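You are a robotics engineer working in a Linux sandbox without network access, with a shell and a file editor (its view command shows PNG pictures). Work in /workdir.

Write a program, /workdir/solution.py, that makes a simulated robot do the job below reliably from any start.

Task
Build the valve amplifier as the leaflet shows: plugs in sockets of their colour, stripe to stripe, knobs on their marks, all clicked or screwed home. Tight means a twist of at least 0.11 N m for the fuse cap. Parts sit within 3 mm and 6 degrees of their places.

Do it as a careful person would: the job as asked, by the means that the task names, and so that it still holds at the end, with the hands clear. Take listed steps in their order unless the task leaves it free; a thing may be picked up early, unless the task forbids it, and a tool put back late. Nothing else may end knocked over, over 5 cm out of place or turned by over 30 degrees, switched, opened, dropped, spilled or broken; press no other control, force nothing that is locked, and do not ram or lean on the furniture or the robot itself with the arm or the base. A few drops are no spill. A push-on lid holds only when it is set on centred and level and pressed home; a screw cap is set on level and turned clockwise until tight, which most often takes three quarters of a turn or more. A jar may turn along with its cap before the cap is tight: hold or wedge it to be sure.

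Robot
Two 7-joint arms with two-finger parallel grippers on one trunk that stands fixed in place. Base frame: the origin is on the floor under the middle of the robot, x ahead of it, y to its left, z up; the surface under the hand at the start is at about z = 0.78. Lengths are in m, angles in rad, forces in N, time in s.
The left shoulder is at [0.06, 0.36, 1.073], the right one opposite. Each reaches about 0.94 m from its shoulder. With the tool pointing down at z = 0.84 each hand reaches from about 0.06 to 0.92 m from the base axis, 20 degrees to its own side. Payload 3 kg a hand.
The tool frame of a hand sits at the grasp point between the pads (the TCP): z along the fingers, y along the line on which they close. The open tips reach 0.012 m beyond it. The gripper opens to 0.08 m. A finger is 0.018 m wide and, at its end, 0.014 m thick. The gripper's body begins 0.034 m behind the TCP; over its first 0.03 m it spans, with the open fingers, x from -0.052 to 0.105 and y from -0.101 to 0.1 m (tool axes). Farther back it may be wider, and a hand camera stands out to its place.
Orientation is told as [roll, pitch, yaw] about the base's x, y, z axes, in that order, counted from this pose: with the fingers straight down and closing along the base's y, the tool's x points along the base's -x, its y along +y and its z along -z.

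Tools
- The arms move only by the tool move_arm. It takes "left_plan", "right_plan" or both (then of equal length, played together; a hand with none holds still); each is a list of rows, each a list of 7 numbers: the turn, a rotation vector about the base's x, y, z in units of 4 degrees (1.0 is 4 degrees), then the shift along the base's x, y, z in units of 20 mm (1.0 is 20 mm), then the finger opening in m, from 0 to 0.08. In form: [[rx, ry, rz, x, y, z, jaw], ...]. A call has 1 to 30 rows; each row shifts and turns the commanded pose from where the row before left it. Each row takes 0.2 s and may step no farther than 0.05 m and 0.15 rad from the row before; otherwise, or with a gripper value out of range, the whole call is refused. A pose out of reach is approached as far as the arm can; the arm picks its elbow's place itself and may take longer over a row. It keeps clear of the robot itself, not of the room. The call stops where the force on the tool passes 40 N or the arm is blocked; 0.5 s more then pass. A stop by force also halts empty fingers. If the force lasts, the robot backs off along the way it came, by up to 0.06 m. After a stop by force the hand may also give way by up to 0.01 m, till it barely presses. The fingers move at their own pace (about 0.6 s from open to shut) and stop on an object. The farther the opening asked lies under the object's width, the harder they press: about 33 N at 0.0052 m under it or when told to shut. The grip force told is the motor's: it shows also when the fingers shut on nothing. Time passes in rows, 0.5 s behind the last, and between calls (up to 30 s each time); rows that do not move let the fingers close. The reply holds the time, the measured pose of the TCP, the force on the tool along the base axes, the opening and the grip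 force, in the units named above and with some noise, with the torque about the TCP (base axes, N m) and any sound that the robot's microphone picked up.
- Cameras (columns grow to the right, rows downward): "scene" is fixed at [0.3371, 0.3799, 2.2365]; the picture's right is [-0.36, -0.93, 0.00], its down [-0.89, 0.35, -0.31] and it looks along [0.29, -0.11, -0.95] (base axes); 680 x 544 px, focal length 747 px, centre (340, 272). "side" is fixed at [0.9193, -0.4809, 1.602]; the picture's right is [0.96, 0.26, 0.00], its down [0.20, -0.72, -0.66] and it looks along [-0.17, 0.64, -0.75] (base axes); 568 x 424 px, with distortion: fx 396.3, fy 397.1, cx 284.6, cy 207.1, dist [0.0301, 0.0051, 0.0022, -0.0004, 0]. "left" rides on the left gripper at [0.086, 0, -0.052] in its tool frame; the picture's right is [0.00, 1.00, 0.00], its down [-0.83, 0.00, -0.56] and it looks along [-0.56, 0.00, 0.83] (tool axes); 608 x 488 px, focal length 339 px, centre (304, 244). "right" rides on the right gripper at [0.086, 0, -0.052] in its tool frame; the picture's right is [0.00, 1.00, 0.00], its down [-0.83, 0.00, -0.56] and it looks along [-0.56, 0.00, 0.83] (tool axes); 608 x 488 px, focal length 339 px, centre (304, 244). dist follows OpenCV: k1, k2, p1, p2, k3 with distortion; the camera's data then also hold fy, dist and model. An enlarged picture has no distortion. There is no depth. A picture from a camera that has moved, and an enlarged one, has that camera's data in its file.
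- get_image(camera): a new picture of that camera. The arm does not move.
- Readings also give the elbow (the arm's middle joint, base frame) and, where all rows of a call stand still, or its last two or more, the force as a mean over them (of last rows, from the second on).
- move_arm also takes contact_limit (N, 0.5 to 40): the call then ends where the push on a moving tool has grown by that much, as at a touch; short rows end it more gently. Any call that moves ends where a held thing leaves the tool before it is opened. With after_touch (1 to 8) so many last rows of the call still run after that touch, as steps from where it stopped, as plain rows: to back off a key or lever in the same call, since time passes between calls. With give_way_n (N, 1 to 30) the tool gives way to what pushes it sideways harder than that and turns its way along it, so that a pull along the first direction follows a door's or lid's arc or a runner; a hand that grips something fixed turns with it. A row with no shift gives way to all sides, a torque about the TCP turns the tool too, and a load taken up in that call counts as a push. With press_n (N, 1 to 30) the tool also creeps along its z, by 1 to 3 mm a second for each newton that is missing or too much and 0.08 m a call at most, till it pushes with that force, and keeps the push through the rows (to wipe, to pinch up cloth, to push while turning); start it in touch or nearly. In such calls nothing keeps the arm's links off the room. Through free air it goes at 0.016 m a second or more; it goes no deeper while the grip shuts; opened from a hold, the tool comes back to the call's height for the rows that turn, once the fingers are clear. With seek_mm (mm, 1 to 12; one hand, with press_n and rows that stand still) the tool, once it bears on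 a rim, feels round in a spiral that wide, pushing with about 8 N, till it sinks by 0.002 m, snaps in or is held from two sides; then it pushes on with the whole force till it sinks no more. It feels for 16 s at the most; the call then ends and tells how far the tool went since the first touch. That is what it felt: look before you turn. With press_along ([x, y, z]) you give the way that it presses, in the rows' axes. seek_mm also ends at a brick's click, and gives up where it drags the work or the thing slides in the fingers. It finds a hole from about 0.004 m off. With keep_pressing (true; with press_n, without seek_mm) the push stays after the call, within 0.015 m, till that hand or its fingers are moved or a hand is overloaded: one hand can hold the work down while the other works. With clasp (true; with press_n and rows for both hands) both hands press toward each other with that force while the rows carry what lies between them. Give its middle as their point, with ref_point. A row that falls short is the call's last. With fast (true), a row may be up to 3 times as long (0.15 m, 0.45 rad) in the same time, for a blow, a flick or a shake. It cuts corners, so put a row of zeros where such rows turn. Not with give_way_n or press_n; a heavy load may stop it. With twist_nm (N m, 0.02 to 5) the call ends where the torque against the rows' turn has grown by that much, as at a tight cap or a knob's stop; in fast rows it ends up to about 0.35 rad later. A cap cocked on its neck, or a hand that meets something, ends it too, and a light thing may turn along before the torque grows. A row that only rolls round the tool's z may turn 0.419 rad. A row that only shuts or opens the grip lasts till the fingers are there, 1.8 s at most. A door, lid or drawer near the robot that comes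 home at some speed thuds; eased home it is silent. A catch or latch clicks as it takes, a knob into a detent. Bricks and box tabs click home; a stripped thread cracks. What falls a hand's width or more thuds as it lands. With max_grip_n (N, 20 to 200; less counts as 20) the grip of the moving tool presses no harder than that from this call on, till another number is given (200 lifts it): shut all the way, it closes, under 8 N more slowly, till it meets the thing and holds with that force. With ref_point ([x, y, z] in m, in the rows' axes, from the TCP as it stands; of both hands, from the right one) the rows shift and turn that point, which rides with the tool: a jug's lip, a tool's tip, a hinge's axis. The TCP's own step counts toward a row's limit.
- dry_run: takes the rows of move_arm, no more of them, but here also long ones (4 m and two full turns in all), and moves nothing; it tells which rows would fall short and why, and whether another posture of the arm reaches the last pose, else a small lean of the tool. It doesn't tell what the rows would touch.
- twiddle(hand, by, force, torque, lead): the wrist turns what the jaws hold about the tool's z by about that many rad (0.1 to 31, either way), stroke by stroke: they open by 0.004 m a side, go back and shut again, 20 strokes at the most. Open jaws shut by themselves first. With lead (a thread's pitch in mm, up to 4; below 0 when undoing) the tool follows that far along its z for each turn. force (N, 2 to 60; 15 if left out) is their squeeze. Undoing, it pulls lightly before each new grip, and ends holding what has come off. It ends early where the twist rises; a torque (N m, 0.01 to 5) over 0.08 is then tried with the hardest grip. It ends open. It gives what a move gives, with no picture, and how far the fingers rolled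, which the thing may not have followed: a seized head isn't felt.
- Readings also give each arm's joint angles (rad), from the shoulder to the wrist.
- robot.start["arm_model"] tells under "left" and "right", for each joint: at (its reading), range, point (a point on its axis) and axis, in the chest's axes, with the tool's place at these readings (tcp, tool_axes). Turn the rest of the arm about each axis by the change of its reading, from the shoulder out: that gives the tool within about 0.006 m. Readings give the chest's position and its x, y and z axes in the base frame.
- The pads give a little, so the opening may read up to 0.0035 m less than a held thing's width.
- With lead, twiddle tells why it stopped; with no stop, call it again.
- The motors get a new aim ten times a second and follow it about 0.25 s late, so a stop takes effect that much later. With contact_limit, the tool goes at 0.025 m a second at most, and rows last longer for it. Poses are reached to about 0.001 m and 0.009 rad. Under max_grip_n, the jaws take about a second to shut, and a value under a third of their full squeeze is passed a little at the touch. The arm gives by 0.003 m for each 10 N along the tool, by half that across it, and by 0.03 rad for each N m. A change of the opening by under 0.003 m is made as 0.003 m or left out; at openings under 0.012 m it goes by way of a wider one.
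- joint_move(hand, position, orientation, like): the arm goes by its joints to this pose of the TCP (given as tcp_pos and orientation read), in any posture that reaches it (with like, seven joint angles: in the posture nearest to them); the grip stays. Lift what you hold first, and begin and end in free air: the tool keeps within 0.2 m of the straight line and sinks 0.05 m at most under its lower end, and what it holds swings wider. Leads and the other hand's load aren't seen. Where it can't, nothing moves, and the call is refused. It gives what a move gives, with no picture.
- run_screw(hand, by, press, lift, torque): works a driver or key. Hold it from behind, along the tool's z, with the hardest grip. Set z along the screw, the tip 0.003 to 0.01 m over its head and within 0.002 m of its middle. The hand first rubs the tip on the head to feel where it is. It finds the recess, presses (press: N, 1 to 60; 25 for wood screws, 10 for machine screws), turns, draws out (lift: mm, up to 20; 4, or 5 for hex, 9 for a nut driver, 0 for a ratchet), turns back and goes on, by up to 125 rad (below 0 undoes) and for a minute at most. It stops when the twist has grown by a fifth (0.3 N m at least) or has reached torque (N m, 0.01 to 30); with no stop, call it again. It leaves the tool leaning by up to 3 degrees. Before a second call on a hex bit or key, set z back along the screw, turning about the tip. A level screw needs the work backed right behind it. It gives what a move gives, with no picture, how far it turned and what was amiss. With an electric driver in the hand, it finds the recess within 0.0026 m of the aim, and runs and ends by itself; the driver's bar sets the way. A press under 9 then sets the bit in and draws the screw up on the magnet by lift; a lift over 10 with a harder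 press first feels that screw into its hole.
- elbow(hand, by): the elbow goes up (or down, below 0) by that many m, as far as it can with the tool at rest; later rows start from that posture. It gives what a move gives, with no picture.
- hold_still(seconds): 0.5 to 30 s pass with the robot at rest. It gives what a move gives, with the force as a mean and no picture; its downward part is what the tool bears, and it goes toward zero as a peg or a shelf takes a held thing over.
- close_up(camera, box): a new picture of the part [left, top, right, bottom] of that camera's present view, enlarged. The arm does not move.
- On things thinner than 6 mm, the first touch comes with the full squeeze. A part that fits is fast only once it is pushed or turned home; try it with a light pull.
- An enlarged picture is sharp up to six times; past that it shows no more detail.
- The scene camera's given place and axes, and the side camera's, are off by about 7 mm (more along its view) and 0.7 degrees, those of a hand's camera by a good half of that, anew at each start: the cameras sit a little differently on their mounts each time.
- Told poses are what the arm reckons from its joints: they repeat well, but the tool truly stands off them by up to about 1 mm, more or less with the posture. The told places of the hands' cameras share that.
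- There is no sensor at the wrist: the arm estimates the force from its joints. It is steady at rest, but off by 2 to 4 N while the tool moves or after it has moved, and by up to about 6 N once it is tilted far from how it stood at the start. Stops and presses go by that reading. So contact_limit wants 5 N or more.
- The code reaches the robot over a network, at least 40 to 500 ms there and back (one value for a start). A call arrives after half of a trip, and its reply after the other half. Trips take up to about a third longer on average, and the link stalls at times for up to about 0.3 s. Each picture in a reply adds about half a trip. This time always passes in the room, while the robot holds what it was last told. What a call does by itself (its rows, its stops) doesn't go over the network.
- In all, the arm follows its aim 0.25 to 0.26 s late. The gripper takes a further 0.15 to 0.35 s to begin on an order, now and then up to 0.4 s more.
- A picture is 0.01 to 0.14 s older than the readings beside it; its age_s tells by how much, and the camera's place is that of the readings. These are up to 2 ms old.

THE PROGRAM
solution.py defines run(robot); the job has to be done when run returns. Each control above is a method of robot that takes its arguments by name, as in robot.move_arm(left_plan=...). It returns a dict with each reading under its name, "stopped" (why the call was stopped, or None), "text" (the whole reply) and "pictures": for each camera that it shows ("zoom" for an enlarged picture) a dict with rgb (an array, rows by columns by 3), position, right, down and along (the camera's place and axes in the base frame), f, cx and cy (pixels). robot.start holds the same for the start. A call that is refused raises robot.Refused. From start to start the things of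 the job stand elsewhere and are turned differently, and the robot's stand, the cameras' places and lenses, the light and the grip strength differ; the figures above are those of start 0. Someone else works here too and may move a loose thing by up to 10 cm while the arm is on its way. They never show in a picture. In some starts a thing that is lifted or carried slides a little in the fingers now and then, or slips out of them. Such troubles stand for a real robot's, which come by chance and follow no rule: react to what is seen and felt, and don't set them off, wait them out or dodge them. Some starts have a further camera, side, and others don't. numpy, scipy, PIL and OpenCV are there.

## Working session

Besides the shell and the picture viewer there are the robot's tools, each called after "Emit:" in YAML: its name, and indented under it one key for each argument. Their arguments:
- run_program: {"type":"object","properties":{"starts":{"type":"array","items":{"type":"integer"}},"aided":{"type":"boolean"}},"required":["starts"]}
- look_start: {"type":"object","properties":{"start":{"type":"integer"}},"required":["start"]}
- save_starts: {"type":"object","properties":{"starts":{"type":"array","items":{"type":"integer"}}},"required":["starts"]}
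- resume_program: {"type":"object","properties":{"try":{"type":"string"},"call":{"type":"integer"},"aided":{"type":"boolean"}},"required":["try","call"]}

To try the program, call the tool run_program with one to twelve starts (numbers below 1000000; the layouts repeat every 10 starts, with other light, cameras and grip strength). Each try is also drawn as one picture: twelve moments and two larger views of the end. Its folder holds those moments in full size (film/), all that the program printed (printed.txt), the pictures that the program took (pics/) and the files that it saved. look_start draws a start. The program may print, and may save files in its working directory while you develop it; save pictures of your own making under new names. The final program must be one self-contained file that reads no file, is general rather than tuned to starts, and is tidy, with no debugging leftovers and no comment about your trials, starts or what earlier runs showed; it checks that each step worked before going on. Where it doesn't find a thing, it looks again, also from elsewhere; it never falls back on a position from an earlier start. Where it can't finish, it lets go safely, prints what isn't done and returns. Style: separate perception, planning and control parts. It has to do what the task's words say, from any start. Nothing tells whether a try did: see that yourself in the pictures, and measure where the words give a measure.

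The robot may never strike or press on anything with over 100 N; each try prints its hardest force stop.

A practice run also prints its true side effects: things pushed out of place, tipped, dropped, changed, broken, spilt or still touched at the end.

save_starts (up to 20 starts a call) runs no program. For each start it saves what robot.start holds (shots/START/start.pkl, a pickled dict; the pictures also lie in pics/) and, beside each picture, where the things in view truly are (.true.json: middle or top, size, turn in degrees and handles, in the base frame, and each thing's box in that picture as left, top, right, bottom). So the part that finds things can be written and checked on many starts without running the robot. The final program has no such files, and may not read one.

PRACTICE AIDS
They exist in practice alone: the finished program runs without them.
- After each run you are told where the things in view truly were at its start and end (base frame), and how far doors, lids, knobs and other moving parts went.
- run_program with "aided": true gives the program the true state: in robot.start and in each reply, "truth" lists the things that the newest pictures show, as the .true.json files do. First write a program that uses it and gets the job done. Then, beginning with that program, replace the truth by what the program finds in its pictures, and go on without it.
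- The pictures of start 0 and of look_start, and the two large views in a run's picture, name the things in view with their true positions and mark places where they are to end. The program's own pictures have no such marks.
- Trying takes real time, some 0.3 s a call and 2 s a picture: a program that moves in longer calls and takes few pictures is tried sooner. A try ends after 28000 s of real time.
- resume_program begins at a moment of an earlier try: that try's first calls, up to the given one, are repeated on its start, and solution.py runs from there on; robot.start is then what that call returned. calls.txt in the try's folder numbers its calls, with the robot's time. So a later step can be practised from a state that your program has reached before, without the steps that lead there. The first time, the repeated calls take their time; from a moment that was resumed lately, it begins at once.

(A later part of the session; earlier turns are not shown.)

```bash
cd /workdir && cat src/00_head.py src/10_kit.py src/20_view.py
```

```text
"""Builds the valve amplifier kit in the order of its leaflet.

The file has five parts: geometry, the kit's dimensions, perception, planning and control.
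Lengths are in metres and angles in radians; poses are given in the robot's base frame.
"""
import itertools
from dataclasses import dataclass, field

import cv2
import numpy as np
from scipy import ndimage
from scipy.optimize import least_squares
from scipy.spatial.transform import Rotation

# ======================================================================================
# Geometry
# ======================================================================================

MM = 0.001
DEG = np.pi / 180
UP = np.array([0.0, 0.0, 1.0])
TOOL_DOWN = np.diag([-1.0, 1.0, -1.0])
HANDS = ("left", "right")


def unit(v):
    return v / np.maximum(np.linalg.norm(v, axis=-1, keepdims=True), 1e-12)


def dot(a, b):
    return np.sum(a * b, axis=-1)


def wrap(angle):
    return (angle + np.pi) % (2 * np.pi) - np.pi


def rotation(vector):
    return Rotation.from_rotvec(vector).as_matrix()


def rotation_vector(matrix):
    return Rotation.from_matrix(matrix).as_rotvec()


def rot_x(angle):
    return rotation(np.multiply.outer(angle, [1.0, 0.0, 0.0]))


def rot_y(angle):
    return rotation(np.multiply.outer(angle, [0.0, 1.0, 0.0]))


def rot_z(angle):
    return rotation(np.multiply.outer(angle, UP))


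def heading(angle):
    """The level unit vector at this angle from the x axis."""
    angle = np.asarray(angle, float)
    return np.stack([np.cos(angle), np.sin(angle), np.zeros_like(angle)], axis=-1)


def bearing(v):
    return np.arctan2(v[..., 1], v[..., 0])


def swing(a, b):
    """The shortest rotation vector that takes the unit vector a to b."""
    axis = np.cross(a, b)
    return unit(axis) * np.arctan2(np.linalg.norm(axis, axis=-1), dot(a, b))[..., None]


def level_distance(a, b):
    return np.linalg.norm((np.asarray(a) - b)[..., :2], axis=-1)


class Pose:
    """A position p with axes R, or an array of them."""

    def __init__(self, p=(0.0, 0.0, 0.0), R=np.eye(3)):
        self.p = np.asarray(p, float)
        self.R = np.asarray(R, float)

    def __matmul__(self, other):
        return Pose(self.p + (self.R @ other.p[..., None])[..., 0], self.R @ other.R)

    def __getitem__(self, index):
        return Pose(self.p[index], self.R[index])

    def __len__(self):
        return len(self.p)

    @staticmethod
    def stack(poses):
        return Pose(np.concatenate([q.p.reshape(-1, 3) for q in poses]),
                    np.concatenate([q.R.reshape(-1, 3, 3) for q in poses]))

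    @property
    def axis(self):
        return self.R[..., 2]

    @property
    def yaw(self):
        return bearing(self.R[..., 0])

    @property
    def lean(self):
        return np.arccos(np.clip(self.R[..., 2, 2], -1, 1))

    def inverse(self):
        back = np.swapaxes(self.R, -1, -2)
        return Pose(-(back @ self.p[..., None])[..., 0], back)

    def apply(self, points):
        points = np.asarray(points, float)
        if points.ndim == 1:
            return self.p + self.R @ points
        return points @ np.swapaxes(self.R, -1, -2) + self.p[..., None, :]

    def shifted(self, by):
        p = self.p + by
        return Pose(p, np.broadcast_to(self.R, p.shape + (3,)))

    def raised(self, by):
        return self.shifted(np.multiply.outer(by, UP))

    def turned(self, vector, about):
        turn = rotation(vector)
        return Pose(about + turn @ (self.p - about), turn @ self.R)


# ======================================================================================
# The kit
#
# The chassis frame lies on the deck under the black socket, x toward the transformers.
# A part's frame lies in the face that it sits on; at home its axes are the chassis's, so
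# a plug's stripe is on its -x side and a knob's pointer on its +x side.
# ======================================================================================

TABLE_HEIGHT = 0.78
MAT_THICKNESS = 8 * MM
DECK_HEIGHT = 46 * MM
SOCKET_HEIGHT = 12 * MM
RING_HEIGHT = 13 * MM
PLUG_RADIUS = 15.5 * MM
PLUG_HEIGHT = 18.5 * MM


def spaced(low, high, step):
    return np.linspace(low, high, int(np.ceil(np.max(np.abs(np.subtract(high, low))) / step)) + 1)


class Turned:
    """A solid of revolution about z, from (z, radius) pairs in millimetres."""

    def __init__(self, *profile):
        self.profile = np.array(profile) * MM
        self.bottom, self.top = self.profile[[0, -1], 0]
        self.radius = self.profile[:, 1].max()

    def radius_at(self, z):
        return np.interp(z, *self.profile.T, left=0, right=0)

    def holds(self, points, margin=0.0):
        z = points[..., 2]
        radius = self.radius_at(np.clip(z, self.bottom + 1e-6, self.top - 1e-6))
        return ((np.hypot(points[..., 0], points[..., 1]) < radius + margin)
                & (z > self.bottom - margin) & (z < self.top + margin))

    def surface(self, step):
        corners = [(self.bottom, 0), *self.profile, (self.top, 0)]
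        circles = np.concatenate([spaced(a, b, step)[1:] for a, b in zip(corners, corners[1:])])
        return np.concatenate([r * heading(spaced(0, 2 * np.pi, step / max(r, step))) + z * UP for z, r in circles])


class Block:
    """A box, from its x, y and z ranges in millimetres."""

    def __init__(self, *ranges):
        self.low, self.high = np.array(ranges).T * MM
        self.bottom, self.top = self.low[2], self.high[2]
        self.radius = np.linalg.norm((self.high - self.low)[:2]) / 2

    def holds(self, points, margin=0.0):
        return np.all((points > self.low - margin) & (points < self.high + margin), axis=-1)

    def surface(self, step):
        faces = []
        for axis in range(3):
            ticks = [spaced(a, b, step) if k != axis else [a, b] for k, (a, b) in enumerate(zip(self.low, self.high))]
            faces.append(np.stack(np.meshgrid(*ticks), axis=-1).reshape(-1, 3))
        return np.concatenate(faces)


@dataclass(eq=False)
class Kind:
    name: str
    shape: object
    seats: list             # where parts of this kind go, in the chassis frame (given in mm)
    symmetry: int           # ways round that it fits; 0 for any
    fastening: str          # "rest", "snap" or "screw"
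    lead_in: float          # height over its seat at which it meets its counterpart
    grip_heights: tuple     # where the pads may hold it while it stands (given in mm)
    colour: str
    discs: tuple = ()       # heights of the mica discs inside a valve (given in mm)
    plug: bool = False

    def __post_init__(self):
        self.seats, self.grip_heights, self.discs = (
            np.array(values) * MM for values in (self.seats, self.grip_heights, self.discs))
        self.middle = UP * (self.shape.bottom + self.shape.top) / 2


def plug(name, body, places, grip_heights, colour, discs=()):
    base = [(-11, 2.5), (-9, 4), (0, 4), (0, 15.5), (18.5, 15.5)]
    seats = [(x, y, SOCKET_HEIGHT / MM) for x, y in places]
    return Kind(name, Turned(*base, *body), seats, 1, "snap", 11 * MM, grip_heights, colour, discs, plug=True)


COVER = Kind("transformer cover", Block((-29, 29), (-27, 27), (0, 52)),
             [(72, y, 0) for y in (0, -132, 132)], 2, "rest", 48 * MM, (40, 34), "black")
CAPACITOR = plug("capacitor can", [(70, 15.5), (71, 13)], [(72, -64), (72, 64)], (60, 54), "blue")
RECTIFIER = plug("rectifier valve", [(18.5, 14.5), (56.5, 21), (76, 15), (89, 13.5), (95, 3)],
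                 [(0, 0)], (83,), "black", (28.3, 75))
POWER = plug("power valve", [(18.5, 14.5), (85, 14.5), (92.5, 9.5), (95, 3)],
             [(0, y) for y in (-135, -72, 72, 135)], (78, 72), "brown", (28.3, 75))
DRIVER = plug("driver valve", [(18.5, 14), (53.5, 14), (60, 10), (63, 3)],
              [(-68, -98), (-68, 98)], (47, 42), "red", (28, 43))
SHIELD = Kind("valve shield", Turned((0, 18.7), (56, 18.7)),
              [(-68, -98, 0), (-68, 98, 0)], 0, "rest", 76 * MM, (47,), "metal")
KNOB = Kind("control knob", Turned((0, 12), (9, 12), (9, 11), (19, 10.5)),
            [(-74, y, 1) for y in (0, -45, 45)], 1, "snap", 8 * MM, (15, 17), "brass")
JEWEL = Kind("pilot jewel", Turned((0, 10), (10, 10), (15, 8.5), (17, 4)),
             [(-82, -151, 3)], 0, "snap", 10 * MM, (11, 13), "green")
FUSE_CAP = Kind("fuse cap", Turned((0, 11.5), (9, 11.5), (9, 12), (19, 12)),
                [(-82, 151, 4)], 0, "screw", 10 * MM, (19,), "black")
LEAFLET = (COVER, CAPACITOR, RECTIFIER, POWER, DRIVER, SHIELD, KNOB, JEWEL, FUSE_CAP)

RING = Kind("stand ring", Turned((0, 18), (RING_HEIGHT / MM, 18)), [], 0, "rest", 0.0, (), "wood")
RING_BORE = 12 * MM
CHASSIS_BODY = Block((-113, 105), (-177, 177), (-DECK_HEIGHT / MM, 0))
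CHASSIS_SOLIDS = (
    [(CHASSIS_BODY, np.zeros(3))]
    + [(Block((-113, 105), (-4.5, 4.5), (0, 2)), np.array([0, side * 172.5, 0]) * MM) for side in (-1, 1)]
    + [(Block((-24, 24), (-22, 22), (0, 48)), seat) for seat in COVER.seats]
    + [(Turned((-12, 15.5), (0, 15.5)), seat) for kind in LEAFLET if kind.plug for seat in kind.seats]
    + [(Turned((-1, 3), (8, 3)), seat) for seat in KNOB.seats]
    + [(Turned((-4, 11), (0, 11), (0, 6), (10, 6)), kind.seats[0]) for kind in (JEWEL, FUSE_CAP)])
MAT = Block((-205, 197), (-450, 450), (-(DECK_HEIGHT + MAT_THICKNESS) / MM, -DECK_HEIGHT / MM))


@dataclass(eq=False)
class Part:
    kind: Kind
    pose: Pose
    score: float = 0.0      # how well it fitted the pictures
    seat: int = None        # the seat that it has been built into
    failures: int = 0

    @property
    def middle(self):
        return self.pose.apply(self.kind.middle)

    @property
    def standing(self):
        return self.pose.lean < 30 * DEG


PAD_AHEAD = 3.4 * MM        # from the TCP to the middle of the pads
CAMERA_MOUNT = Pose([0.087, 0.0, -0.053], rot_y(-34.2 * DEG) @ rot_z(np.pi / 2))


def finger_solids(opening):
    """The two fingers as blocks in the tool frame."""
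    steps = [((-9, 9), (0, 14.5), (-5, 12)), ((-9.5, 9.5), (8, 19), (-12, -5)),
             ((-10, 10), (11, 23), (-19, -12)), ((-10.5, 10.5), (10, 26), (-34, -19))]
    return [(Block(*ranges), Pose(R=rot_z(turn)) @ Pose([0, opening / 2, 0]))
            for ranges in steps for turn in (0, np.pi)]


HAND_SOLIDS = [
    (Block((-21, 21), (-101, 101), (-48, -34)), Pose()),
    (Block((-25, 25), (-103, 103), (-66, -48)), Pose()),
    (Block((-31, 31), (-104, 104), (-105, -66)), Pose()),
    (Block((-52, -25), (-16, 16), (-82, -45)), Pose()),
    (Block((-15, 15), (-13, 13), (-12, 12)), Pose([0.088, 0, -0.066], CAMERA_MOUNT.R)),
    (Block((-32, 32), (-6, 6), (-6, 6)), Pose([0.056, 0, -0.083], rot_y(-20 * DEG))),
    (Turned((-290, 48), (-100, 45)), Pose())]


# ======================================================================================
# Perception
# ======================================================================================

class View:
    """A picture with its camera. The mount error is a shift and a turn in the camera's axes."""

    def __init__(self, picture, mount_error=np.zeros(6), tool=None, opening=None):
        self.rgb = np.ascontiguousarray(picture["rgb"])
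        left, _, right = np.linalg.svd(np.column_stack([picture[k] for k in ("right", "down", "along")]))
        self.told = Pose(picture["position"], left @ right)
        self.focal = float(picture["f"])
        self.centre = np.array([picture["cx"], picture["cy"]], float) - 0.5
        self.size = np.array(self.rgb.shape[1::-1])
        self.tool, self.opening = tool, opening
        self.remount(mount_error)

    def remount(self, error):
        self.camera = self.told @ Pose(error[:3], rotation(error[3:6]))
        return self

    def project(self, points):
        local = (points - self.camera.p) @ self.camera.R
        return local[..., :2] / np.maximum(local[..., 2:], 1e-3) * self.focal + self.centre

    def rays(self, pixels):
        flat = (np.asarray(pixels, float) - self.centre) / self.focal
        return np.concatenate([flat, np.ones_like(flat[..., :1])], axis=-1) @ self.camera.R.T

    def at_height(self, pixels, z):
        rays = self.rays(pixels)
        return self.camera.p + rays * (z - self.camera.p[2]) / np.minimum(rays[..., 2:], -1e-3)

    def pixel_size(self, point):
        return abs((point - self.camera.p) @ self.camera.axis) / self.focal

    def contains(self, points, border=2):
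        pixels = self.project(points)
        return np.all((pixels >= border) & (pixels < self.size - 1 - border), axis=-1)

    def sample(self, image, points):
        return sample(image, self.project(points))

    def patch(self, image, frame, half, step):
        """The image as it lies on the xy plane of a frame: rows run along x, columns along y."""
        ticks = np.arange(-round(half / step), round(half / step) + 1) * step
        points = frame.p + ticks[:, None, None] * frame.R[:, 0] + ticks[None, :, None] * frame.R[:, 1]
        return self.sample(image, points)


def sample(image, pixels):
    """Interpolates an image at an array of (column, row) places."""
    shape = pixels.shape[:-1]
    grid = np.clip(pixels, -1e4, 1e4).astype(np.float32).reshape(-1, shape[-1] if shape else 1, 2)
    values = cv2.remap(image, grid, None, cv2.INTER_LINEAR, borderMode=cv2.BORDER_REPLICATE)
    return values.reshape(shape + image.shape[2:])


def blobs(mask, least_area):
    """The middles (column, row) and areas of the connected regions of a mask."""
    _, _, stats, middles = cv2.connectedComponentsWithStats(mask.astype(np.uint8))
    return [(m, s[cv2.CC_STAT_AREA]) for m, s in zip(middles[1:], stats[1:]) if s[cv2.CC_STAT_AREA] >= least_area]


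def peak_offset(before, at, after):
    """Where the parabola through three equally spaced values peaks."""
    return np.clip(0.5 * (before - after) / np.minimum(before + after - 2 * at, -1e-9), -1, 1)
```

```bash
cd /workdir && cat src/22_chassis.py src/30_reach.py
```

```text
# ---- The chassis, which also serves to calibrate the cameras -------------------------

def spot_chassis(view):
    """A rough chassis pose from the pattern of its red and blue sockets, or None."""
    rgb = cv2.GaussianBlur(view.rgb.astype(np.float32), (0, 0), 1.0) + 6
    red = rgb[..., 0] > 2.8 * np.maximum(rgb[..., 1], rgb[..., 2])
    blue = (rgb[..., 2] > 1.8 * rgb[..., 0]) & (rgb[..., 2] > 1.25 * rgb[..., 1])
    height = TABLE_HEIGHT + MAT_THICKNESS + DECK_HEIGHT + SOCKET_HEIGHT
    found = []
    for mask in (red, blue):
        closed = cv2.morphologyEx(mask.astype(np.uint8), cv2.MORPH_CLOSE, np.ones((5, 5), np.uint8))
        found.append(np.array([view.at_height(middle, height) for middle, _ in blobs(closed, 25)]))
    reds, blues = found
    best, least = None, 20 * MM
    if len(reds) < 2 or len(blues) < 2:
        return None
    for a, b in itertools.permutations(reds, 2):
        pose = Pose((a + b) / 2, rot_z(bearing(a - b) - np.pi / 2)) @ Pose(-np.mean(DRIVER.seats, axis=0))
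        misfit = sum(level_distance(seen, pose.apply(seat)).min()
                     for kind, seen in ((DRIVER, reds), (CAPACITOR, blues)) for seat in kind.seats) / 2
        if misfit < least:
            best, least = pose, misfit
    return best


class Landmark:
    """A flat pattern on the chassis, drawn by a function of x and y."""

    STEP = 0.3 * MM

    def __init__(self, places, half, brightness, valid):
        self.places = [np.array(place) for place in places]
        self.half = half
        count = 2 * round(half / self.STEP) + 1
        x, y = np.meshgrid(*[(np.arange(4 * count) - (4 * count - 1) / 2) * self.STEP / 4] * 2, indexing="ij")
        drawing = cv2.resize(brightness(x, y).astype(np.float32), (count, count), interpolation=cv2.INTER_AREA)
        self.pattern = cv2.GaussianBlur(drawing, (0, 0), 1.2)
        self.mask = cv2.resize(valid(x, y).astype(np.float32), (count, count), interpolation=cv2.INTER_NEAREST)

    def match(self, view, brightness, frame, reach):
        """The pixel of the pattern that is expected at this frame, or None."""
        if not view.contains(frame.p, self.half / view.pixel_size(frame.p)):
            return None
        patch = view.patch(brightness, frame, self.half + reach, self.STEP)
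        fit = np.nan_to_num(cv2.matchTemplate(patch, self.pattern, cv2.TM_CCOEFF_NORMED, mask=self.mask), 0, 0, 0, 0)
        i, j = np.unravel_index(np.argmax(fit), fit.shape)
        if not (0.8 < fit[i, j] < 1.01 and 0 < min(i, j) and max(i, j) < len(fit) - 1):
            return None
        offset = np.array([i + peak_offset(*fit[i - 1:i + 2, j]), j + peak_offset(*fit[i, j - 1:j + 2])])
        return view.project(frame.p + frame.R[:, :2] @ (offset - (len(fit) - 1) / 2) * self.STEP)


def socket_face(x, y):
    keyhole = (np.hypot(x, y) < 4.4 * MM) | ((abs(y) < 1.7 * MM) & (x < 0) & (x > -7 * MM))
    pins = heading((np.arange(8) + 0.5) * np.pi / 4) * 9.5 * MM
    pinholes = np.any([np.hypot(x - px, y - py) < 1.3 * MM for px, py, _ in pins], axis=0)
    return 1.0 - keyhole - 0.85 * pinholes


SOCKET_FACES = Landmark(
    [seat for kind in (DRIVER, POWER, CAPACITOR) for seat in kind.seats], 14 * MM, socket_face,
    lambda x, y: (np.hypot(x, y) < 13.5 * MM) & ~((abs(y) < 3 * MM) & (x < -10 * MM)))
KNOB_MARKS = Landmark(
    [(-56.5 * MM, seat[1], 0.0) for seat in KNOB.seats], 6 * MM,
    lambda x, y: (abs(x) < 3.5 * MM) & (abs(y) < 0.8 * MM), lambda x, y: abs(y) < 3.5 * MM)


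def sight_landmarks(view, chassis, reach, landmarks=(SOCKET_FACES, KNOB_MARKS)):
    """Pairs of a point in the chassis frame and the pixel where the view shows it."""
    brightness = view.rgb.max(axis=2).astype(np.float32)
    pairs = [(place, mark.match(view, brightness, chassis @ Pose(place), reach))
             for mark in landmarks for place in mark.places]
    return [(place, pixel) for place, pixel in pairs if pixel is not None]


def calibrate(views, chassis, spread):
    """Fits a camera's mount error and the chassis pose to views of the chassis.

    spread holds the expected errors of the mount's shift and turn and of the chassis's.
    Returns the mount error, the chassis pose and the number of views that took part.
    """
    def placed(x):
        return Pose(chassis.p + x[6:9], rot_z(x[9]) @ chassis.R)

    def misfit(x):
        parts = [x / prior]
        for view, places, pixels in seen:
            scale = view.pixel_size(chassis.p) / (0.4 * MM)
            parts.append(((view.remount(x).project(placed(x).apply(places)) - pixels) * scale).ravel())
        return np.concatenate(parts)

    prior = np.repeat(spread, [3, 3, 3, 1])
    solution, seen = np.zeros(10), []
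    for reach, landmarks in ((22 * MM, [SOCKET_FACES]), (4 * MM, [SOCKET_FACES, KNOB_MARKS])):
        pairs = [sight_landmarks(view.remount(solution), placed(solution), reach, landmarks) for view in views]
        seen = [(view, *map(np.array, zip(*found))) for view, found in zip(views, pairs) if len(found) >= 3]
        solution = least_squares(misfit, solution, x_scale=prior).x
        solution = least_squares(misfit, solution, x_scale=prior, loss="soft_l1", f_scale=2.0).x
    return solution[:6], placed(solution), len(seen)


# ======================================================================================
# Planning
# ======================================================================================

@dataclass
class Posture:
    """How an arm stands, elbow up, at one or more tool poses."""
    slack: np.ndarray       # length left before the arm is stretched
    bend: np.ndarray        # angle between the forearm and the tool
    roll: np.ndarray        # reading of the last joint
    outward: np.ndarray     # direction from the wrist to the tool's axis
    wrist: np.ndarray
    elbow: np.ndarray
    ease: np.ndarray        # 1 where comfortable, below 0 where out of reach


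class Reach:
    """A quick model of what one arm can reach, taken from the robot's description of it."""

    def __init__(self, model, chest):
        points, axes = np.array(model["point"]), np.array(model["axis"])
        tool_axis = unit(np.array(model["tcp"]) - points[6])
        self.shoulder = np.array(chest) + points[0]
        self.upper = np.linalg.norm(points[3] - points[1])
        self.fore = np.linalg.norm(points[4] - points[3])
        self.crank = np.arccos(abs(axes[4] @ unit(points[4] - points[3])))
        self.offset = np.linalg.norm(np.cross(model["tcp"] - points[5], tool_axis))
        self.length = (model["tcp"] - points[5]) @ tool_axis
        self.sense = -np.sign(axes[6] @ tool_axis)
        self.roll_range = model["range"][6]

    def posture(self, tool):
        flange = tool.p - self.length * tool.axis
        forearm = unit(unit((flange - self.shoulder) * [1, 1, 0]) - 0.4 * UP)
        outward = np.zeros_like(flange)
        for _ in range(8):
            previous = outward
            outward = unit(0.5 * previous + unit(forearm - dot(forearm, tool.axis)[..., None] * tool.axis))
            span = flange - self.offset * outward - self.shoulder
            distance = np.linalg.norm(span, axis=-1)
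            cosine = (distance ** 2 + self.fore ** 2 - self.upper ** 2) / (2 * distance * self.fore)
            slope = (np.arcsin(span[..., 2] / distance) - np.arccos(np.clip(cosine, -1, 1)))[..., None]
            radial = unit(span * [1, 1, 0])
            forearm = np.cos(slope - self.crank) * radial + np.sin(slope - self.crank) * UP
        wrist = self.shoulder + span
        elbow = wrist - self.fore * (np.cos(slope) * radial + np.sin(slope) * UP)
        slack = self.upper + self.fore - distance
        bend = np.arccos(np.clip(dot(forearm, tool.axis), -1, 1))
        twist = np.arccos(np.clip(dot(np.cross(outward, tool.axis), np.cross(UP, radial)), -1, 1))
        low, high = self.roll_range
        middle = (low + high) / 2
        angle = np.arctan2(-dot(outward, tool.R[..., 1]), -dot(outward, tool.R[..., 0]))
        roll = middle + wrap(self.sense * angle - middle)
        ease = np.min([(slack - 6 * MM) / (30 * MM), (distance - 0.27) / 0.05, (bend - 0.3) / 0.25, (2.5 - bend) / 0.4,
                       (2.2 - twist) / 0.6, (roll - low - 0.12) / 0.25, (high - roll - 0.12) / 0.25,
                       (0.05 - np.linalg.norm(outward - previous, axis=-1)) / 0.02, np.ones_like(bend)], axis=0)
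        return Posture(slack, bend, roll, outward, wrist, elbow, ease)

    def between(self, start, goal):
        """Evenly spaced tool poses from start to goal that keep the last joint inside its range."""
        ends = Pose.stack([start, goal])
        tilts, rolls = swing(-UP, ends.axis), self.posture(ends).roll
        turn = np.linalg.norm(tilts[1] - tilts[0]) + abs(rolls[1] - rolls[0])
        count = int(max(np.linalg.norm(goal.p - start.p) / (8 * MM), turn / 0.04)) + 2
        path = Pose(np.linspace(start.p, goal.p, count), rotation(np.linspace(*tilts, count)) @ TOOL_DOWN)
        missing = np.linspace(*rolls, count) - self.posture(path).roll
        return Pose(path.p, path.R @ rot_z(-self.sense * missing))
```

```bash
cd /workdir && cat src/32_space.py src/40_arm.py dev/c1.py
```

```text
def solid_points(solids, step):
    return np.concatenate([pose.apply(shape.surface(step)) for shape, pose in solids])


HAND_POINTS = np.concatenate([solid_points(HAND_SOLIDS[:1], 7 * MM), solid_points(HAND_SOLIDS[1:3], 21 * MM),
                              solid_points(HAND_SOLIDS[3:6], 9 * MM), solid_points(HAND_SOLIDS[6:], 25 * MM)])


def hand_points(opening):
    return np.concatenate([HAND_POINTS, solid_points(finger_solids(opening), 6.5 * MM)])


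class Space:
    """The bench as a height map. What clears it can also be lifted straight up."""

    CELL = 1 * MM
    MARGINS = np.array([1, 3, 6, 11, 22]) * MM
    HEADROOM = np.array([1, 2.5, 3, 4, 20]) * MM
    LOW, HIGH = np.array([-0.30, -0.75]), np.array([0.45, 0.75])
    _surfaces = {}

    def __init__(self, chassis, parts, floor=0.0):
        self.frame = chassis.inverse()
        x, y = (np.arange(a, b, self.CELL) for a, b in zip(self.LOW, self.HIGH))
        on_mat = np.outer((x > MAT.low[0]) & (x < MAT.high[0]), (y > MAT.low[1]) & (y < MAT.high[1]))
        heights = np.where(on_mat, MAT.top, MAT.bottom) + floor
        # The leaflet and the appliances behind the mat lean away from it.
        behind = np.maximum(x - MAT.high[0] - 10 * MM, 0)[:, None]
        leaflet = np.where(behind > 0, MAT.top + 50 * MM + 1.8 * behind, -1)
        heights = np.maximum(heights, np.where(abs(y) < 0.225, leaflet, MAT.bottom + 1.6 * behind - 15 * MM))
        self.heights = heights.astype(np.float32)
        for shape, place in CHASSIS_SOLIDS:
            self._add(shape, Pose(place))
        for part in parts:
            self._add(part.kind.shape, self.frame @ part.pose)
        self.heights = cv2.morphologyEx(self.heights, cv2.MORPH_CLOSE, np.ones((3, 3), np.uint8))
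        self.grown = [self.heights]
        for extra in np.diff(self.MARGINS, prepend=0):
            size = 2 * round(extra / self.CELL) + 1
            self.grown.append(cv2.dilate(self.grown[-1], cv2.getStructuringElement(cv2.MORPH_ELLIPSE, (size, size))))
        del self.grown[0]

    def _cells(self, local):
        index = np.rint((local[..., :2] - self.LOW.astype(local.dtype)) / self.CELL).astype(np.int32)
        rows, columns = self.heights.shape
        return np.clip(index[..., 0], 0, rows - 1) * columns + np.clip(index[..., 1], 0, columns - 1)

    def _add(self, shape, pose):
        if shape not in self._surfaces:
            self._surfaces[shape] = shape.surface(self.CELL)
        points = pose.apply(self._surfaces[shape])
        np.maximum.at(self.heights.ravel(), self._cells(points), points[:, 2].astype(np.float32))

    def gaps(self, poses, points, levels=slice(None)):
        """For each margin and each pose, the least height of the points over the bench."""
        local = self.frame @ poses
        points = points.astype(np.float32)
        gaps = [np.zeros((len(self.grown[levels]), 0))]
        for first in range(0, len(local), 400):
            some = local[first:first + 400]
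            world = points @ np.swapaxes(some.R, 1, 2).astype(np.float32) + some.p[:, None].astype(np.float32)
            cells = self._cells(world)
            gaps.append([(world[..., 2] - heights.ravel()[cells]).min(axis=1) for heights in self.grown[levels]])
        return np.concatenate(gaps, axis=1)

    def room(self, poses, points):
        """1 where the points have plenty of room at a pose, down to 0 where they barely clear, else -1."""
        gaps = self.gaps(poses, points, slice(0, 4))
        grades = np.clip(gaps / self.HEADROOM[:4, None], 0, 1)
        return np.where(grades[0] >= 1, 0.05 + np.array([0.45, 0.3, 0.2]) @ grades[1:], -1.0)

    def lift(self, poses, points):
        """How far each pose has to rise for the points to be safe in fast travel."""
        return np.maximum(self.HEADROOM[-1] - self.gaps(poses, points, slice(-1, None))[0], 0)

    def in_sight(self, eyes, targets):
        """For each eye, the share of the targets that nothing hides."""
        eyes, targets = self.frame.apply(eyes), self.frame.apply(targets)
        toward = unit(eyes[:, None] - targets)
        points = targets[:, None] + toward[:, :, None] * np.arange(4, 180, 4)[:, None] * MM
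        return np.all(points[..., 2] > self.heights.ravel()[self._cells(points)], axis=2).mean(axis=1)


def route(reach, space, start, goal, points):
    """Tool poses that rise, cross over everything and end straight over the goal, or None."""
    def leg(a, b):
        path = reach.between(a, b)
        needed = path.p[:, 2] + space.lift(path, points)
        arch = np.minimum(np.maximum.accumulate(needed), np.maximum.accumulate(needed[::-1])[::-1])
        return path.raised(arch - path.p[:, 2])

    def drawn_in(pose, by):
        pose = pose.raised(space.lift(Pose.stack([pose]), points)[0])
        return pose.shifted(by * unit((reach.shoulder - pose.p) * [1, 1, 0]))

    best, most = None, -np.inf
    for by in (0.0, 0.04, 0.1, -0.05):
        stops = [start, drawn_in(start, by), drawn_in(goal, by), goal] if by else [start, goal]
        path = Pose.stack([leg(a, b) for a, b in zip(stops, stops[1:])])
        posture = reach.posture(path)
        jerk = np.linalg.norm(np.diff(path.R, axis=0), axis=(1, 2)).max()
        merit = posture.ease.min() - 10 * max(jerk - 0.25, 0)
        if merit > most:
            best, most = path, merit
        if most > min(posture.ease[0], posture.ease[-1], 0.1) - 0.05:
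            break
    return best if most > -0.6 else None


def viewpoints(reach, space, target, distance, points):
    """Reachable, clear tool poses whose camera has the target in view, and their directions from it."""
    yaw, pitch, above = (a.ravel() for a in np.meshgrid(
        np.arange(0, 360, 15) * DEG, np.array([-40, -28, -14, 0, 14, 28]) * DEG, np.array([4, 18]) * DEG))
    axes = rot_z(yaw) @ rot_y(pitch) @ TOOL_DOWN
    direction = -(axes @ CAMERA_MOUNT.R @ rot_x(above))[..., 2]
    tools = Pose(target + distance * direction - axes @ CAMERA_MOUNT.p, axes)
    keep = np.flatnonzero((reach.posture(tools).ease > 0.3) & (direction[:, 2] > 0.3))
    depth = (space.frame @ tools[keep]).apply(HAND_POINTS[::5])[..., 0].max(axis=1, initial=-1)
    keep = keep[(space.lift(tools[keep], points) == 0) & (depth < MAT.high[0] - 50 * MM)]
    return tools[keep], direction[keep]


# ======================================================================================
# Control
# ======================================================================================

class Setback(Exception):
    """A step that did not work out; the hand has to be freed and the bench looked at again."""


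class Arm:
    """Moves one hand and takes its camera's pictures."""

    OPEN = 0.08

    def __init__(self, robot, hand):
        self.robot, self.hand = robot, hand
        self.reach = Reach(robot.start["arm_model"][hand], robot.start["chest position"])
        self.mount_error = np.zeros(6)
        self.reply = robot.start
        self.aim = self.pose
        self.jaw = self.OPEN
        self.load = np.zeros((0, 3))
        self.heard = ""
        self.home = Pose(self.reach.shoulder * [1, 1.25, 1] + [0.3, 0, 0], TOOL_DOWN)

    def reading(self, name):
        return self.reply[f"{self.hand}_{name}"]

    @property
    def pose(self):
        turn = Rotation.from_euler("xyz", self.reading("orientation")).as_matrix()
        return Pose(self.reading("tcp_pos"), turn @ TOOL_DOWN)

    @property
    def width(self):
        return self.reading("width")

    @property
    def force(self):
        return np.array(self.reading("ft_force"))

    @property
    def points(self):
        """The hand and what it holds, as points in the tool frame."""
        return np.concatenate([hand_points(max(self.width, self.jaw)), self.load])

    def note(self, reply):
        self.reply = reply
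        self.heard += " ".join(line for line in reply["text"].splitlines() if line.startswith("heard"))
        if reply["stopped"]:
            self.aim = self.pose
        return reply["stopped"]

    def row(self, start, end):
        turn, shift = rotation_vector(end.R @ start.R.T) / (4 * DEG), (end.p - start.p) / (20 * MM)
        return [float(value) for value in (*turn, *shift, self.jaw)]

    def play(self, poses, **options):
        """Goes through the poses, one a row. Returns why it was stopped, if it was."""
        for first in range(0, len(poses), 30):
            some = poses[first:first + 30]
            rows = [self.row(a, b) for a, b in zip([self.aim, *some], some)]
            self.aim = some[-1]
            if self.note(self.robot.move_arm(**{f"{self.hand}_plan": rows}, **options)):
                return self.reply["stopped"]
        return None

    @staticmethod
    def paced(path, step, turn=0.13):
        """The path as a list of poses no farther apart than the step and the turn."""
        turns = rotation_vector(path.R[1:] @ np.swapaxes(path.R[:-1], 1, 2))
        shifts = np.diff(path.p, axis=0)
        efforts = np.maximum(np.linalg.norm(shifts, axis=1) / step, np.linalg.norm(turns, axis=1) / turn) + 1e-9
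        marks = np.concatenate([[0], np.cumsum(efforts)])
        places = np.interp(spaced(0, marks[-1], 1)[1:], marks, np.arange(len(path)))
        legs = np.minimum(places.astype(int), len(shifts) - 1)
        return [Pose(path.p[k] + (s - k) * shifts[k], rotation((s - k) * turns[k]) @ path.R[k])
                for s, k in zip(places, legs)]

    def line(self, goal, step=15 * MM, **options):
        return self.play(self.paced(Pose.stack([self.aim, goal]), step), **options)

    def set_jaw(self, opening, **options):
        self.jaw = float(np.clip(opening, 0, self.OPEN))
        self.play([self.aim], **options)

    def travel(self, space, goal):
        """Goes to a pose in free air, over whatever stands between."""
        path = route(self.reach, space, self.aim, goal, self.points)
        if path is None:
            raise Setback(f"the {self.hand} arm finds no way")
        rise = self.paced(Pose.stack([self.aim, path[0]]), 20 * MM)
        sink = self.paced(Pose.stack([path[-1], goal]), 20 * MM)
        stopped = self.play(rise + self.paced(path, 40 * MM) + [path[-1]] + sink)
        if not stopped and np.linalg.norm(self.pose.p - goal.p) > 2 * MM:
            self.aim = self.pose
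            stopped = self.line(goal)
        if stopped or np.linalg.norm(self.pose.p - goal.p) > 4 * MM:
            self.aim = self.pose
            raise Setback(f"the {self.hand} arm did not arrive ({stopped or 'out of reach'})")

    def picture(self, target=None, radius=None):
        """A view through the hand's camera, enlarged to a ball round the target if one is given."""
        if target is None:
            picture = self.robot.get_image(camera=self.hand)["pictures"][self.hand]
        else:
            whole = View(self.robot.start["pictures"][self.hand])
            whole.told = self.pose @ CAMERA_MOUNT
            whole.remount(self.mount_error)
            half = whole.size / 2 * np.clip(2 * radius / whole.pixel_size(target) / whole.size[1], 1 / 6, 0.95)
            middle = np.clip(whole.project(target), half, whole.size - half)
            box = [int(round(edge)) for edge in (*(middle - half), *(middle + half))]
            picture = self.robot.close_up(camera=self.hand, box=box)["pictures"]["zoom"]
        return View(picture, self.mount_error, self.pose, self.width)


import pickle, time
def calib(arm, chassis, space, spread):
    o=[viewpoints(arm.reach, space, chassis.apply([0,y,0]), 0.27, arm.points) for y in (-.09,.09)]
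    tools=Pose.stack([t for t,_ in o]); dirs=np.concatenate([d for _,d in o]); sd=np.repeat([0,1.],[len(d) for _,d in o])
    chosen=[int(np.argmax(dirs[:,2]-0.1*np.linalg.norm(tools.R-arm.pose.R,axis=(1,2))))]
    feat=np.concatenate([tools.R[:,:,0],2*tools.R[:,:,2],sd[:,None]],1)
    ok=dirs[:,2]>0.62
    for _ in range(7):
        d=np.min([np.linalg.norm(feat-feat[c],axis=1) for c in chosen],0)*ok
        chosen.append(int(np.argmax(d)))
    chosen.sort(key=lambda c: arm.reach.posture(tools[c]).roll)
    views=[]
    for c in chosen:
        try: arm.travel(space, tools[c]); views.append(arm.picture())
        except Setback as e: print(e)
    m,c,n=calibrate(views,chassis,spread)
    arm.mount_error=m
    print(arm.hand,len(tools),n,(m*1000).round(1),c.p.round(4),round(float(c.yaw),4))
    return c,views
def run(robot):
    t0=time.time()
    arms=[Arm(robot,h) for h in HANDS]
    chassis=next(c for c in (spot_chassis(View(robot.start['pictures'][k])) for k in ('left','right','scene')) if c is not None)
    space=Space(chassis,[],0.115)
    out={'survey':[],'calib':{},'close':[]}
    for a in arms: a.travel(space,a.home)
    r=robot.get_image(camera='scene'); out['scene']=View(r['pictures']['scene']); truth=out['truth']=r['truth']
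    for a,side in zip(arms,(1,-1)):
        chassis,out['calib'][a.hand]=calib(a,chassis,space,[.004,.007,.03,.1])
        out['chassis_'+a.hand]=chassis
        for x,y in [(-.12,.08),(.1,.08),(.1,.28),(.08,.48),(-.12,.48),(-.12,.28)]:
            q=chassis.apply([x,y*side,-DECK_HEIGHT])
            tools,dirs=viewpoints(a.reach,space,q,0.33,a.points)
            c=int(np.argmax(dirs[:,2]-0.02*abs(a.reach.posture(tools).roll-a.reach.posture(a.pose).roll)))
            try: a.travel(space,tools[c]); out['survey'].append(a.picture())
            except Setback as e: print(e)
        a.travel(space,a.home)
    dump=lambda v: dict(rgb=v.rgb,position=v.camera.p,right=v.camera.R[:,0],down=v.camera.R[:,1],along=v.camera.R[:,2],f=v.focal,cx=v.centre[0]+.5,cy=v.centre[1]+.5,tool=v.tool and (v.tool.p,v.tool.R),opening=v.opening)
    pickle.dump(dict(survey=[dump(v) for v in out['survey']],scene=dump(out['scene']),truth=truth,chassis=[(out['chassis_'+h].p,out['chassis_'+h].R) for h in HANDS]),open('data.pkl','wb'))
    print(time.time()-t0)
```

```bash
cd /workdir && cat dev/mont.py dev/off.py dev/base.py dev/x.py && python3 -c "
import pickle,sys
sys.path.insert(0,'dev')
from mont import *
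import cv2, numpy as np
d=pickle.load(open('runs/008_start0/data.pkl','rb'))
print(d['truth'][:3])
ims=[v['rgb'] for v in d['survey']]
rows=[np.hstack(ims[i:i+3]) for i in range(0,12,3)]
cv2.imwrite('/tmp/m.png',np.vstack(rows)[...,::-1])
"
```

```text
import sys,cv2,numpy as np
def mont(files,cols,out='/tmp/m.png',w=None):
    ims=[cv2.imread(f) if isinstance(f,str) else f for f in files]
    if w: ims=[cv2.resize(i,(w,int(i.shape[0]*w/i.shape[1])),interpolation=cv2.INTER_AREA) for i in ims]
    H=max(i.shape[0] for i in ims);W=max(i.shape[1] for i in ims)
    rows=(len(ims)+cols-1)//cols
    o=np.zeros((rows*H,cols*W,3),np.uint8)
    for k,i in enumerate(ims):
        o[k//cols*H:k//cols*H+i.shape[0],k%cols*W:k%cols*W+i.shape[1]]=i
    cv2.imwrite(out,o)
if __name__=='__main__':
    mont(sys.argv[3:],int(sys.argv[1]),w=int(sys.argv[2]) or None)
import numpy as np,cv2,pickle,glob,sys
from scipy.spatial.transform import Rotation as Rot
from scipy.optimize import least_squares
sys.path.insert(0,'/workdir/dev')
from mont import mont
np.set_printoptions(precision=4,suppress=True,linewidth=200)
class V:
    def __init__(s,name,corr=np.zeros(6)):
        d=pickle.load(open(name+'.pkl','rb')); s.d=d; p=d['pic']; s.img=cv2.imread(name+'.png')
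        M=np.array([p['right'],p['down'],p['along']]).T; U,_,Vt=np.linalg.svd(M); s.R0=U@Vt; s.p0=np.array(p['position'])
        s.f=p['f']; s.c=np.array([p['cx'],p['cy']])-0.5; s.set(corr)
    def set(s,c):
        s.R=s.R0@Rot.from_rotvec(c[3:6]).as_matrix(); s.p=s.p0+s.R0@c[:3]; return s
    def proj(s,P):
        q=(np.asarray(P)-s.p)@s.R; return q[...,:2]/q[...,2:]*s.f+s.c
    def ray(s,uv):
        uv=np.asarray(uv,float); return np.concatenate([(uv-s.c)/s.f,np.ones(uv.shape[:-1]+(1,))],-1)@s.R.T
    def onz(s,uv,z):
        r=s.ray(uv); return s.p+r*((z-s.p[2])/r[...,2:])
    def rect(s,c,half,res,e1=(0,-1,0),e2=(-1,0,0)):
        h=np.broadcast_to(half,2)
        a=np.arange(-round(h[0]/res),round(h[0]/res)+1)*res;b=np.arange(-round(h[1]/res),round(h[1]/res)+1)*res
        P=np.array(c)+a[None,:,None]*np.array(e1)+b[:,None,None]*np.array(e2)
        uv=s.proj(P).astype(np.float32); return cv2.remap(s.img,uv[...,0],uv[...,1],cv2.INTER_CUBIC)
def tri(obs):
    A=np.zeros((3,3));b=np.zeros(3)
    for v,uv in obs:
        r=v.ray(uv);r/=np.linalg.norm(r);M=np.eye(3)-np.outer(r,r);A+=M;b+=M@v.p
    return np.linalg.solve(A,b)
SOCK=np.array([[-.068,-.098,0],[-.068,.098,0],[0,-.072,0],[0,.072,0],[0,-.135,0],[0,.135,0],[.072,-.064,0],[.072,.064,0]])
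def templ(res,half=0.0145):
    a=np.arange(-round(half/res)*4-1.5,round(half/res)*4+2)*res/4
    X,Y=np.meshgrid(a,a); t=np.ones_like(X)
    t[np.hypot(X,Y)<.0044]=0; t[(abs(X)<.0017)&(Y>0)&(Y<.007)]=0
    for k in range(8):
        an=np.pi/8+k*np.pi/4; t[np.hypot(X-.0095*np.cos(an),Y-.0095*np.sin(an))<.0013]=0.15
    m=(np.hypot(X,Y)<.0135)&~((abs(X)<.0025)&(Y>.0103))
    n=len(a)//4
    return cv2.resize(t.astype(np.float32),(n,n),interpolation=cv2.INTER_AREA),cv2.resize(m.astype(np.float32),(n,n),interpolation=cv2.INTER_NEAREST)
def sockobs(v,S,res=0.0002,rng=0.008):
    T,M=templ(res);T=cv2.GaussianBlur(T,(0,0),1.5);obs=[]
    for k,s in enumerate(S):
        im=v.rect(s,0.0145+rng,res).astype(np.float32).max(2)
        c=cv2.matchTemplate(im,T,cv2.TM_CCOEFF_NORMED,mask=M); c=np.nan_to_num(c,posinf=0,neginf=0)
        _,mx,_,(i,j)=cv2.minMaxLoc(c)
        if mx>0.85 and 0<i<c.shape[1]-1 and 0<j<c.shape[0]-1:
            dx=.5*(c[j,i-1]-c[j,i+1])/(c[j,i-1]+c[j,i+1]-2*mx);dy=.5*(c[j-1,i]-c[j+1,i])/(c[j-1,i]+c[j+1,i]-2*mx)
            h=(c.shape[0]-1)/2
            obs.append((k,v.proj(s+np.array([-(j+dy-h),-(i+dx-h),0])*res)))
    return obs
import numpy as np, cv2, pickle, time
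from scipy.spatial.transform import Rotation as Rot
np.set_printoptions(precision=4, suppress=True, linewidth=160)
R0=np.diag([-1.,1.,-1.])
def rv(v): return Rot.from_rotvec(v).as_matrix()
def rz(a): return rv([0,0,a])
def ry(a): return rv([0,a,0])
def rx(a): return rv([a,0,0])
D=np.radians
class B:
    def __init__(s,robot):
        s.r=robot; s.st=dict(robot.start); s.jaw={h:0.08 for h in('left','right')}; s.log=[]
    def upd(s,r):
        s.st.update(r); return r
    def pose(s,h):
        return np.array(s.st[h+'_tcp_pos']), Rot.from_euler('xyz',s.st[h+'_orientation']).as_matrix()@R0
    def go(s,h,p,R=None,jaw=None,step=0.045,ang=0.14,**kw):
        p0,Ra=s.pose(h)
        if R is None: R=Ra
        if p is None: p=p0
        if jaw is not None: s.jaw[h]=jaw
        d=np.array(p)-p0; w=Rot.from_matrix(R@Ra.T).as_rotvec()
        n=int(max(1,np.ceil(np.linalg.norm(d)/step),np.ceil(np.linalg.norm(w)/ang)))
        rows=[[*map(float,w/n/D(4)),*map(float,d/n/0.02),s.jaw[h]]]*n
        for i in range(0,n,30):
            r=s.upd(s.r.move_arm(**{h+'_plan':rows[i:i+30]},**kw))
            if r['stopped']: print('STOP',r['stopped']); break
        return r
    def rows(s,h,rows,**kw):
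        return s.upd(s.r.move_arm(**{h+'_plan':[[float(x) for x in r] for r in rows]},**kw))
    def pic(s,c,name,box=None):
        r=s.r.get_image(camera=c) if box is None else s.r.close_up(camera=c,box=[int(round(b)) for b in box])
        p=r['pictures'][c if box is None else 'zoom']
        cv2.imwrite(name+'.png',p['rgb'][:,:,::-1])
        pickle.dump(dict(pic={k:v for k,v in p.items() if k!='rgb'},truth=r.get('truth'),st={k:v for k,v in s.st.items() if k not in('pictures','truth')}),open(name+'.pkl','wb'))
        return p
    def campose(s,target,dist,R):
        """TCP position so that the hand camera looks at target from dist"""
        return np.array(target)-R@(np.array([0.086,0,-0.052])+dist*np.array([-0.56,0,0.828]))
    def zoom(s,h,name,target,k):
        p,R=s.pose(h); q=R.T@(np.array(target)-p)-np.array([0.086,0,-0.052])
        z=q@[-0.561,0,0.828]; u=304+339*q[1]/z; v=244+339*(q@[-0.828,0,-0.561])/z
        w,hh=304/k,244/k
        u=np.clip(u,w,608-w); v=np.clip(v,hh,488-hh)
        return s.pic(h,name,[u-w,v-hh,u+w,v+hh])
class X(B):
    def extra(b): return [l for l in b.st['text'].split('\n') if not l.startswith(('left','right','chest','time','stops so'))]
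    def show(b,t,h): 
        s=b.st; print(t,s[h+'_tcp_pos'],s[h+'_ft_force'],s[h+'_moment'],s[h+'_width'],s[h+'_grasp_force'],*b.extra())
    def truth(b,n):
        r=b.r.get_image(camera='scene'); print([(t['centre'],t['yaw'],t['tilt']) for t in r['truth'] if t['name'].startswith(n)])
    def grip(b,h,j,**kw):
        b.jaw[h]=j; b.rows(h,[[0,0,0,0,0,0,j]],**kw)
    def pick(b,h,p,R,open_=0.06):
        b.go(h,[p[0],p[1],1.0],R,jaw=open_); b.go(h,np.array(p)+[0,0,.03],R); b.go(h,p,R,step=0.01); b.grip(h,0); b.show('grip',h); b.go(h,[p[0],p[1],1.0],R)
    def place(b,h,p,R,above,open_=0.06,release=True,fmax=30):
        b.go(h,[p[0],p[1],1.0],R); b.go(h,np.array(p)+[0,0,above+.01],R);b.go(h,np.array(p)+[0,0,above],R,step=0.005)
        o=[]
        for i in range(int(above/0.003)+9):
            b.rows(h,[[0,0,0,0,0,-.15,0]]); s=b.st
            o+=['%.1f:%.0f'%((s[h+'_tcp_pos'][2]-p[2])*1000,s[h+'_ft_force'][2]),*b.extra()]
            if s[h+'_ft_force'][2]>fmax: break
        print(*o, (np.array(s[h+'_tcp_pos'])-p)*1000)
        if not release: return
        b.go(h,None,R)
        b.grip(h,open_); b.go(h,[p[0],p[1],1.0],R)
[{'name': 'transformer cover', 'centre': [0.924, -0.095, 0.814], 'size': [0.054, 0.058, 0.052], 'yaw': 167.0, 'tilt': 0, 'foot_top_z': [0.788, 0.84]}, {'name': 'transformer cover', 'centre': [0.764, -0.13, 0.814], 'size': [0.054, 0.058, 0.052], 'yaw': -18.0, 'tilt': 0, 'foot_top_z': [0.788, 0.84]}, {'name': 'transformer cover', 'centre': [0.893, 0.197, 0.814], 'size': [0.054, 0.058, 0.052], 'yaw': -174.0, 'tilt': 0, 'foot_top_z': [0.788, 0.84]}]
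```

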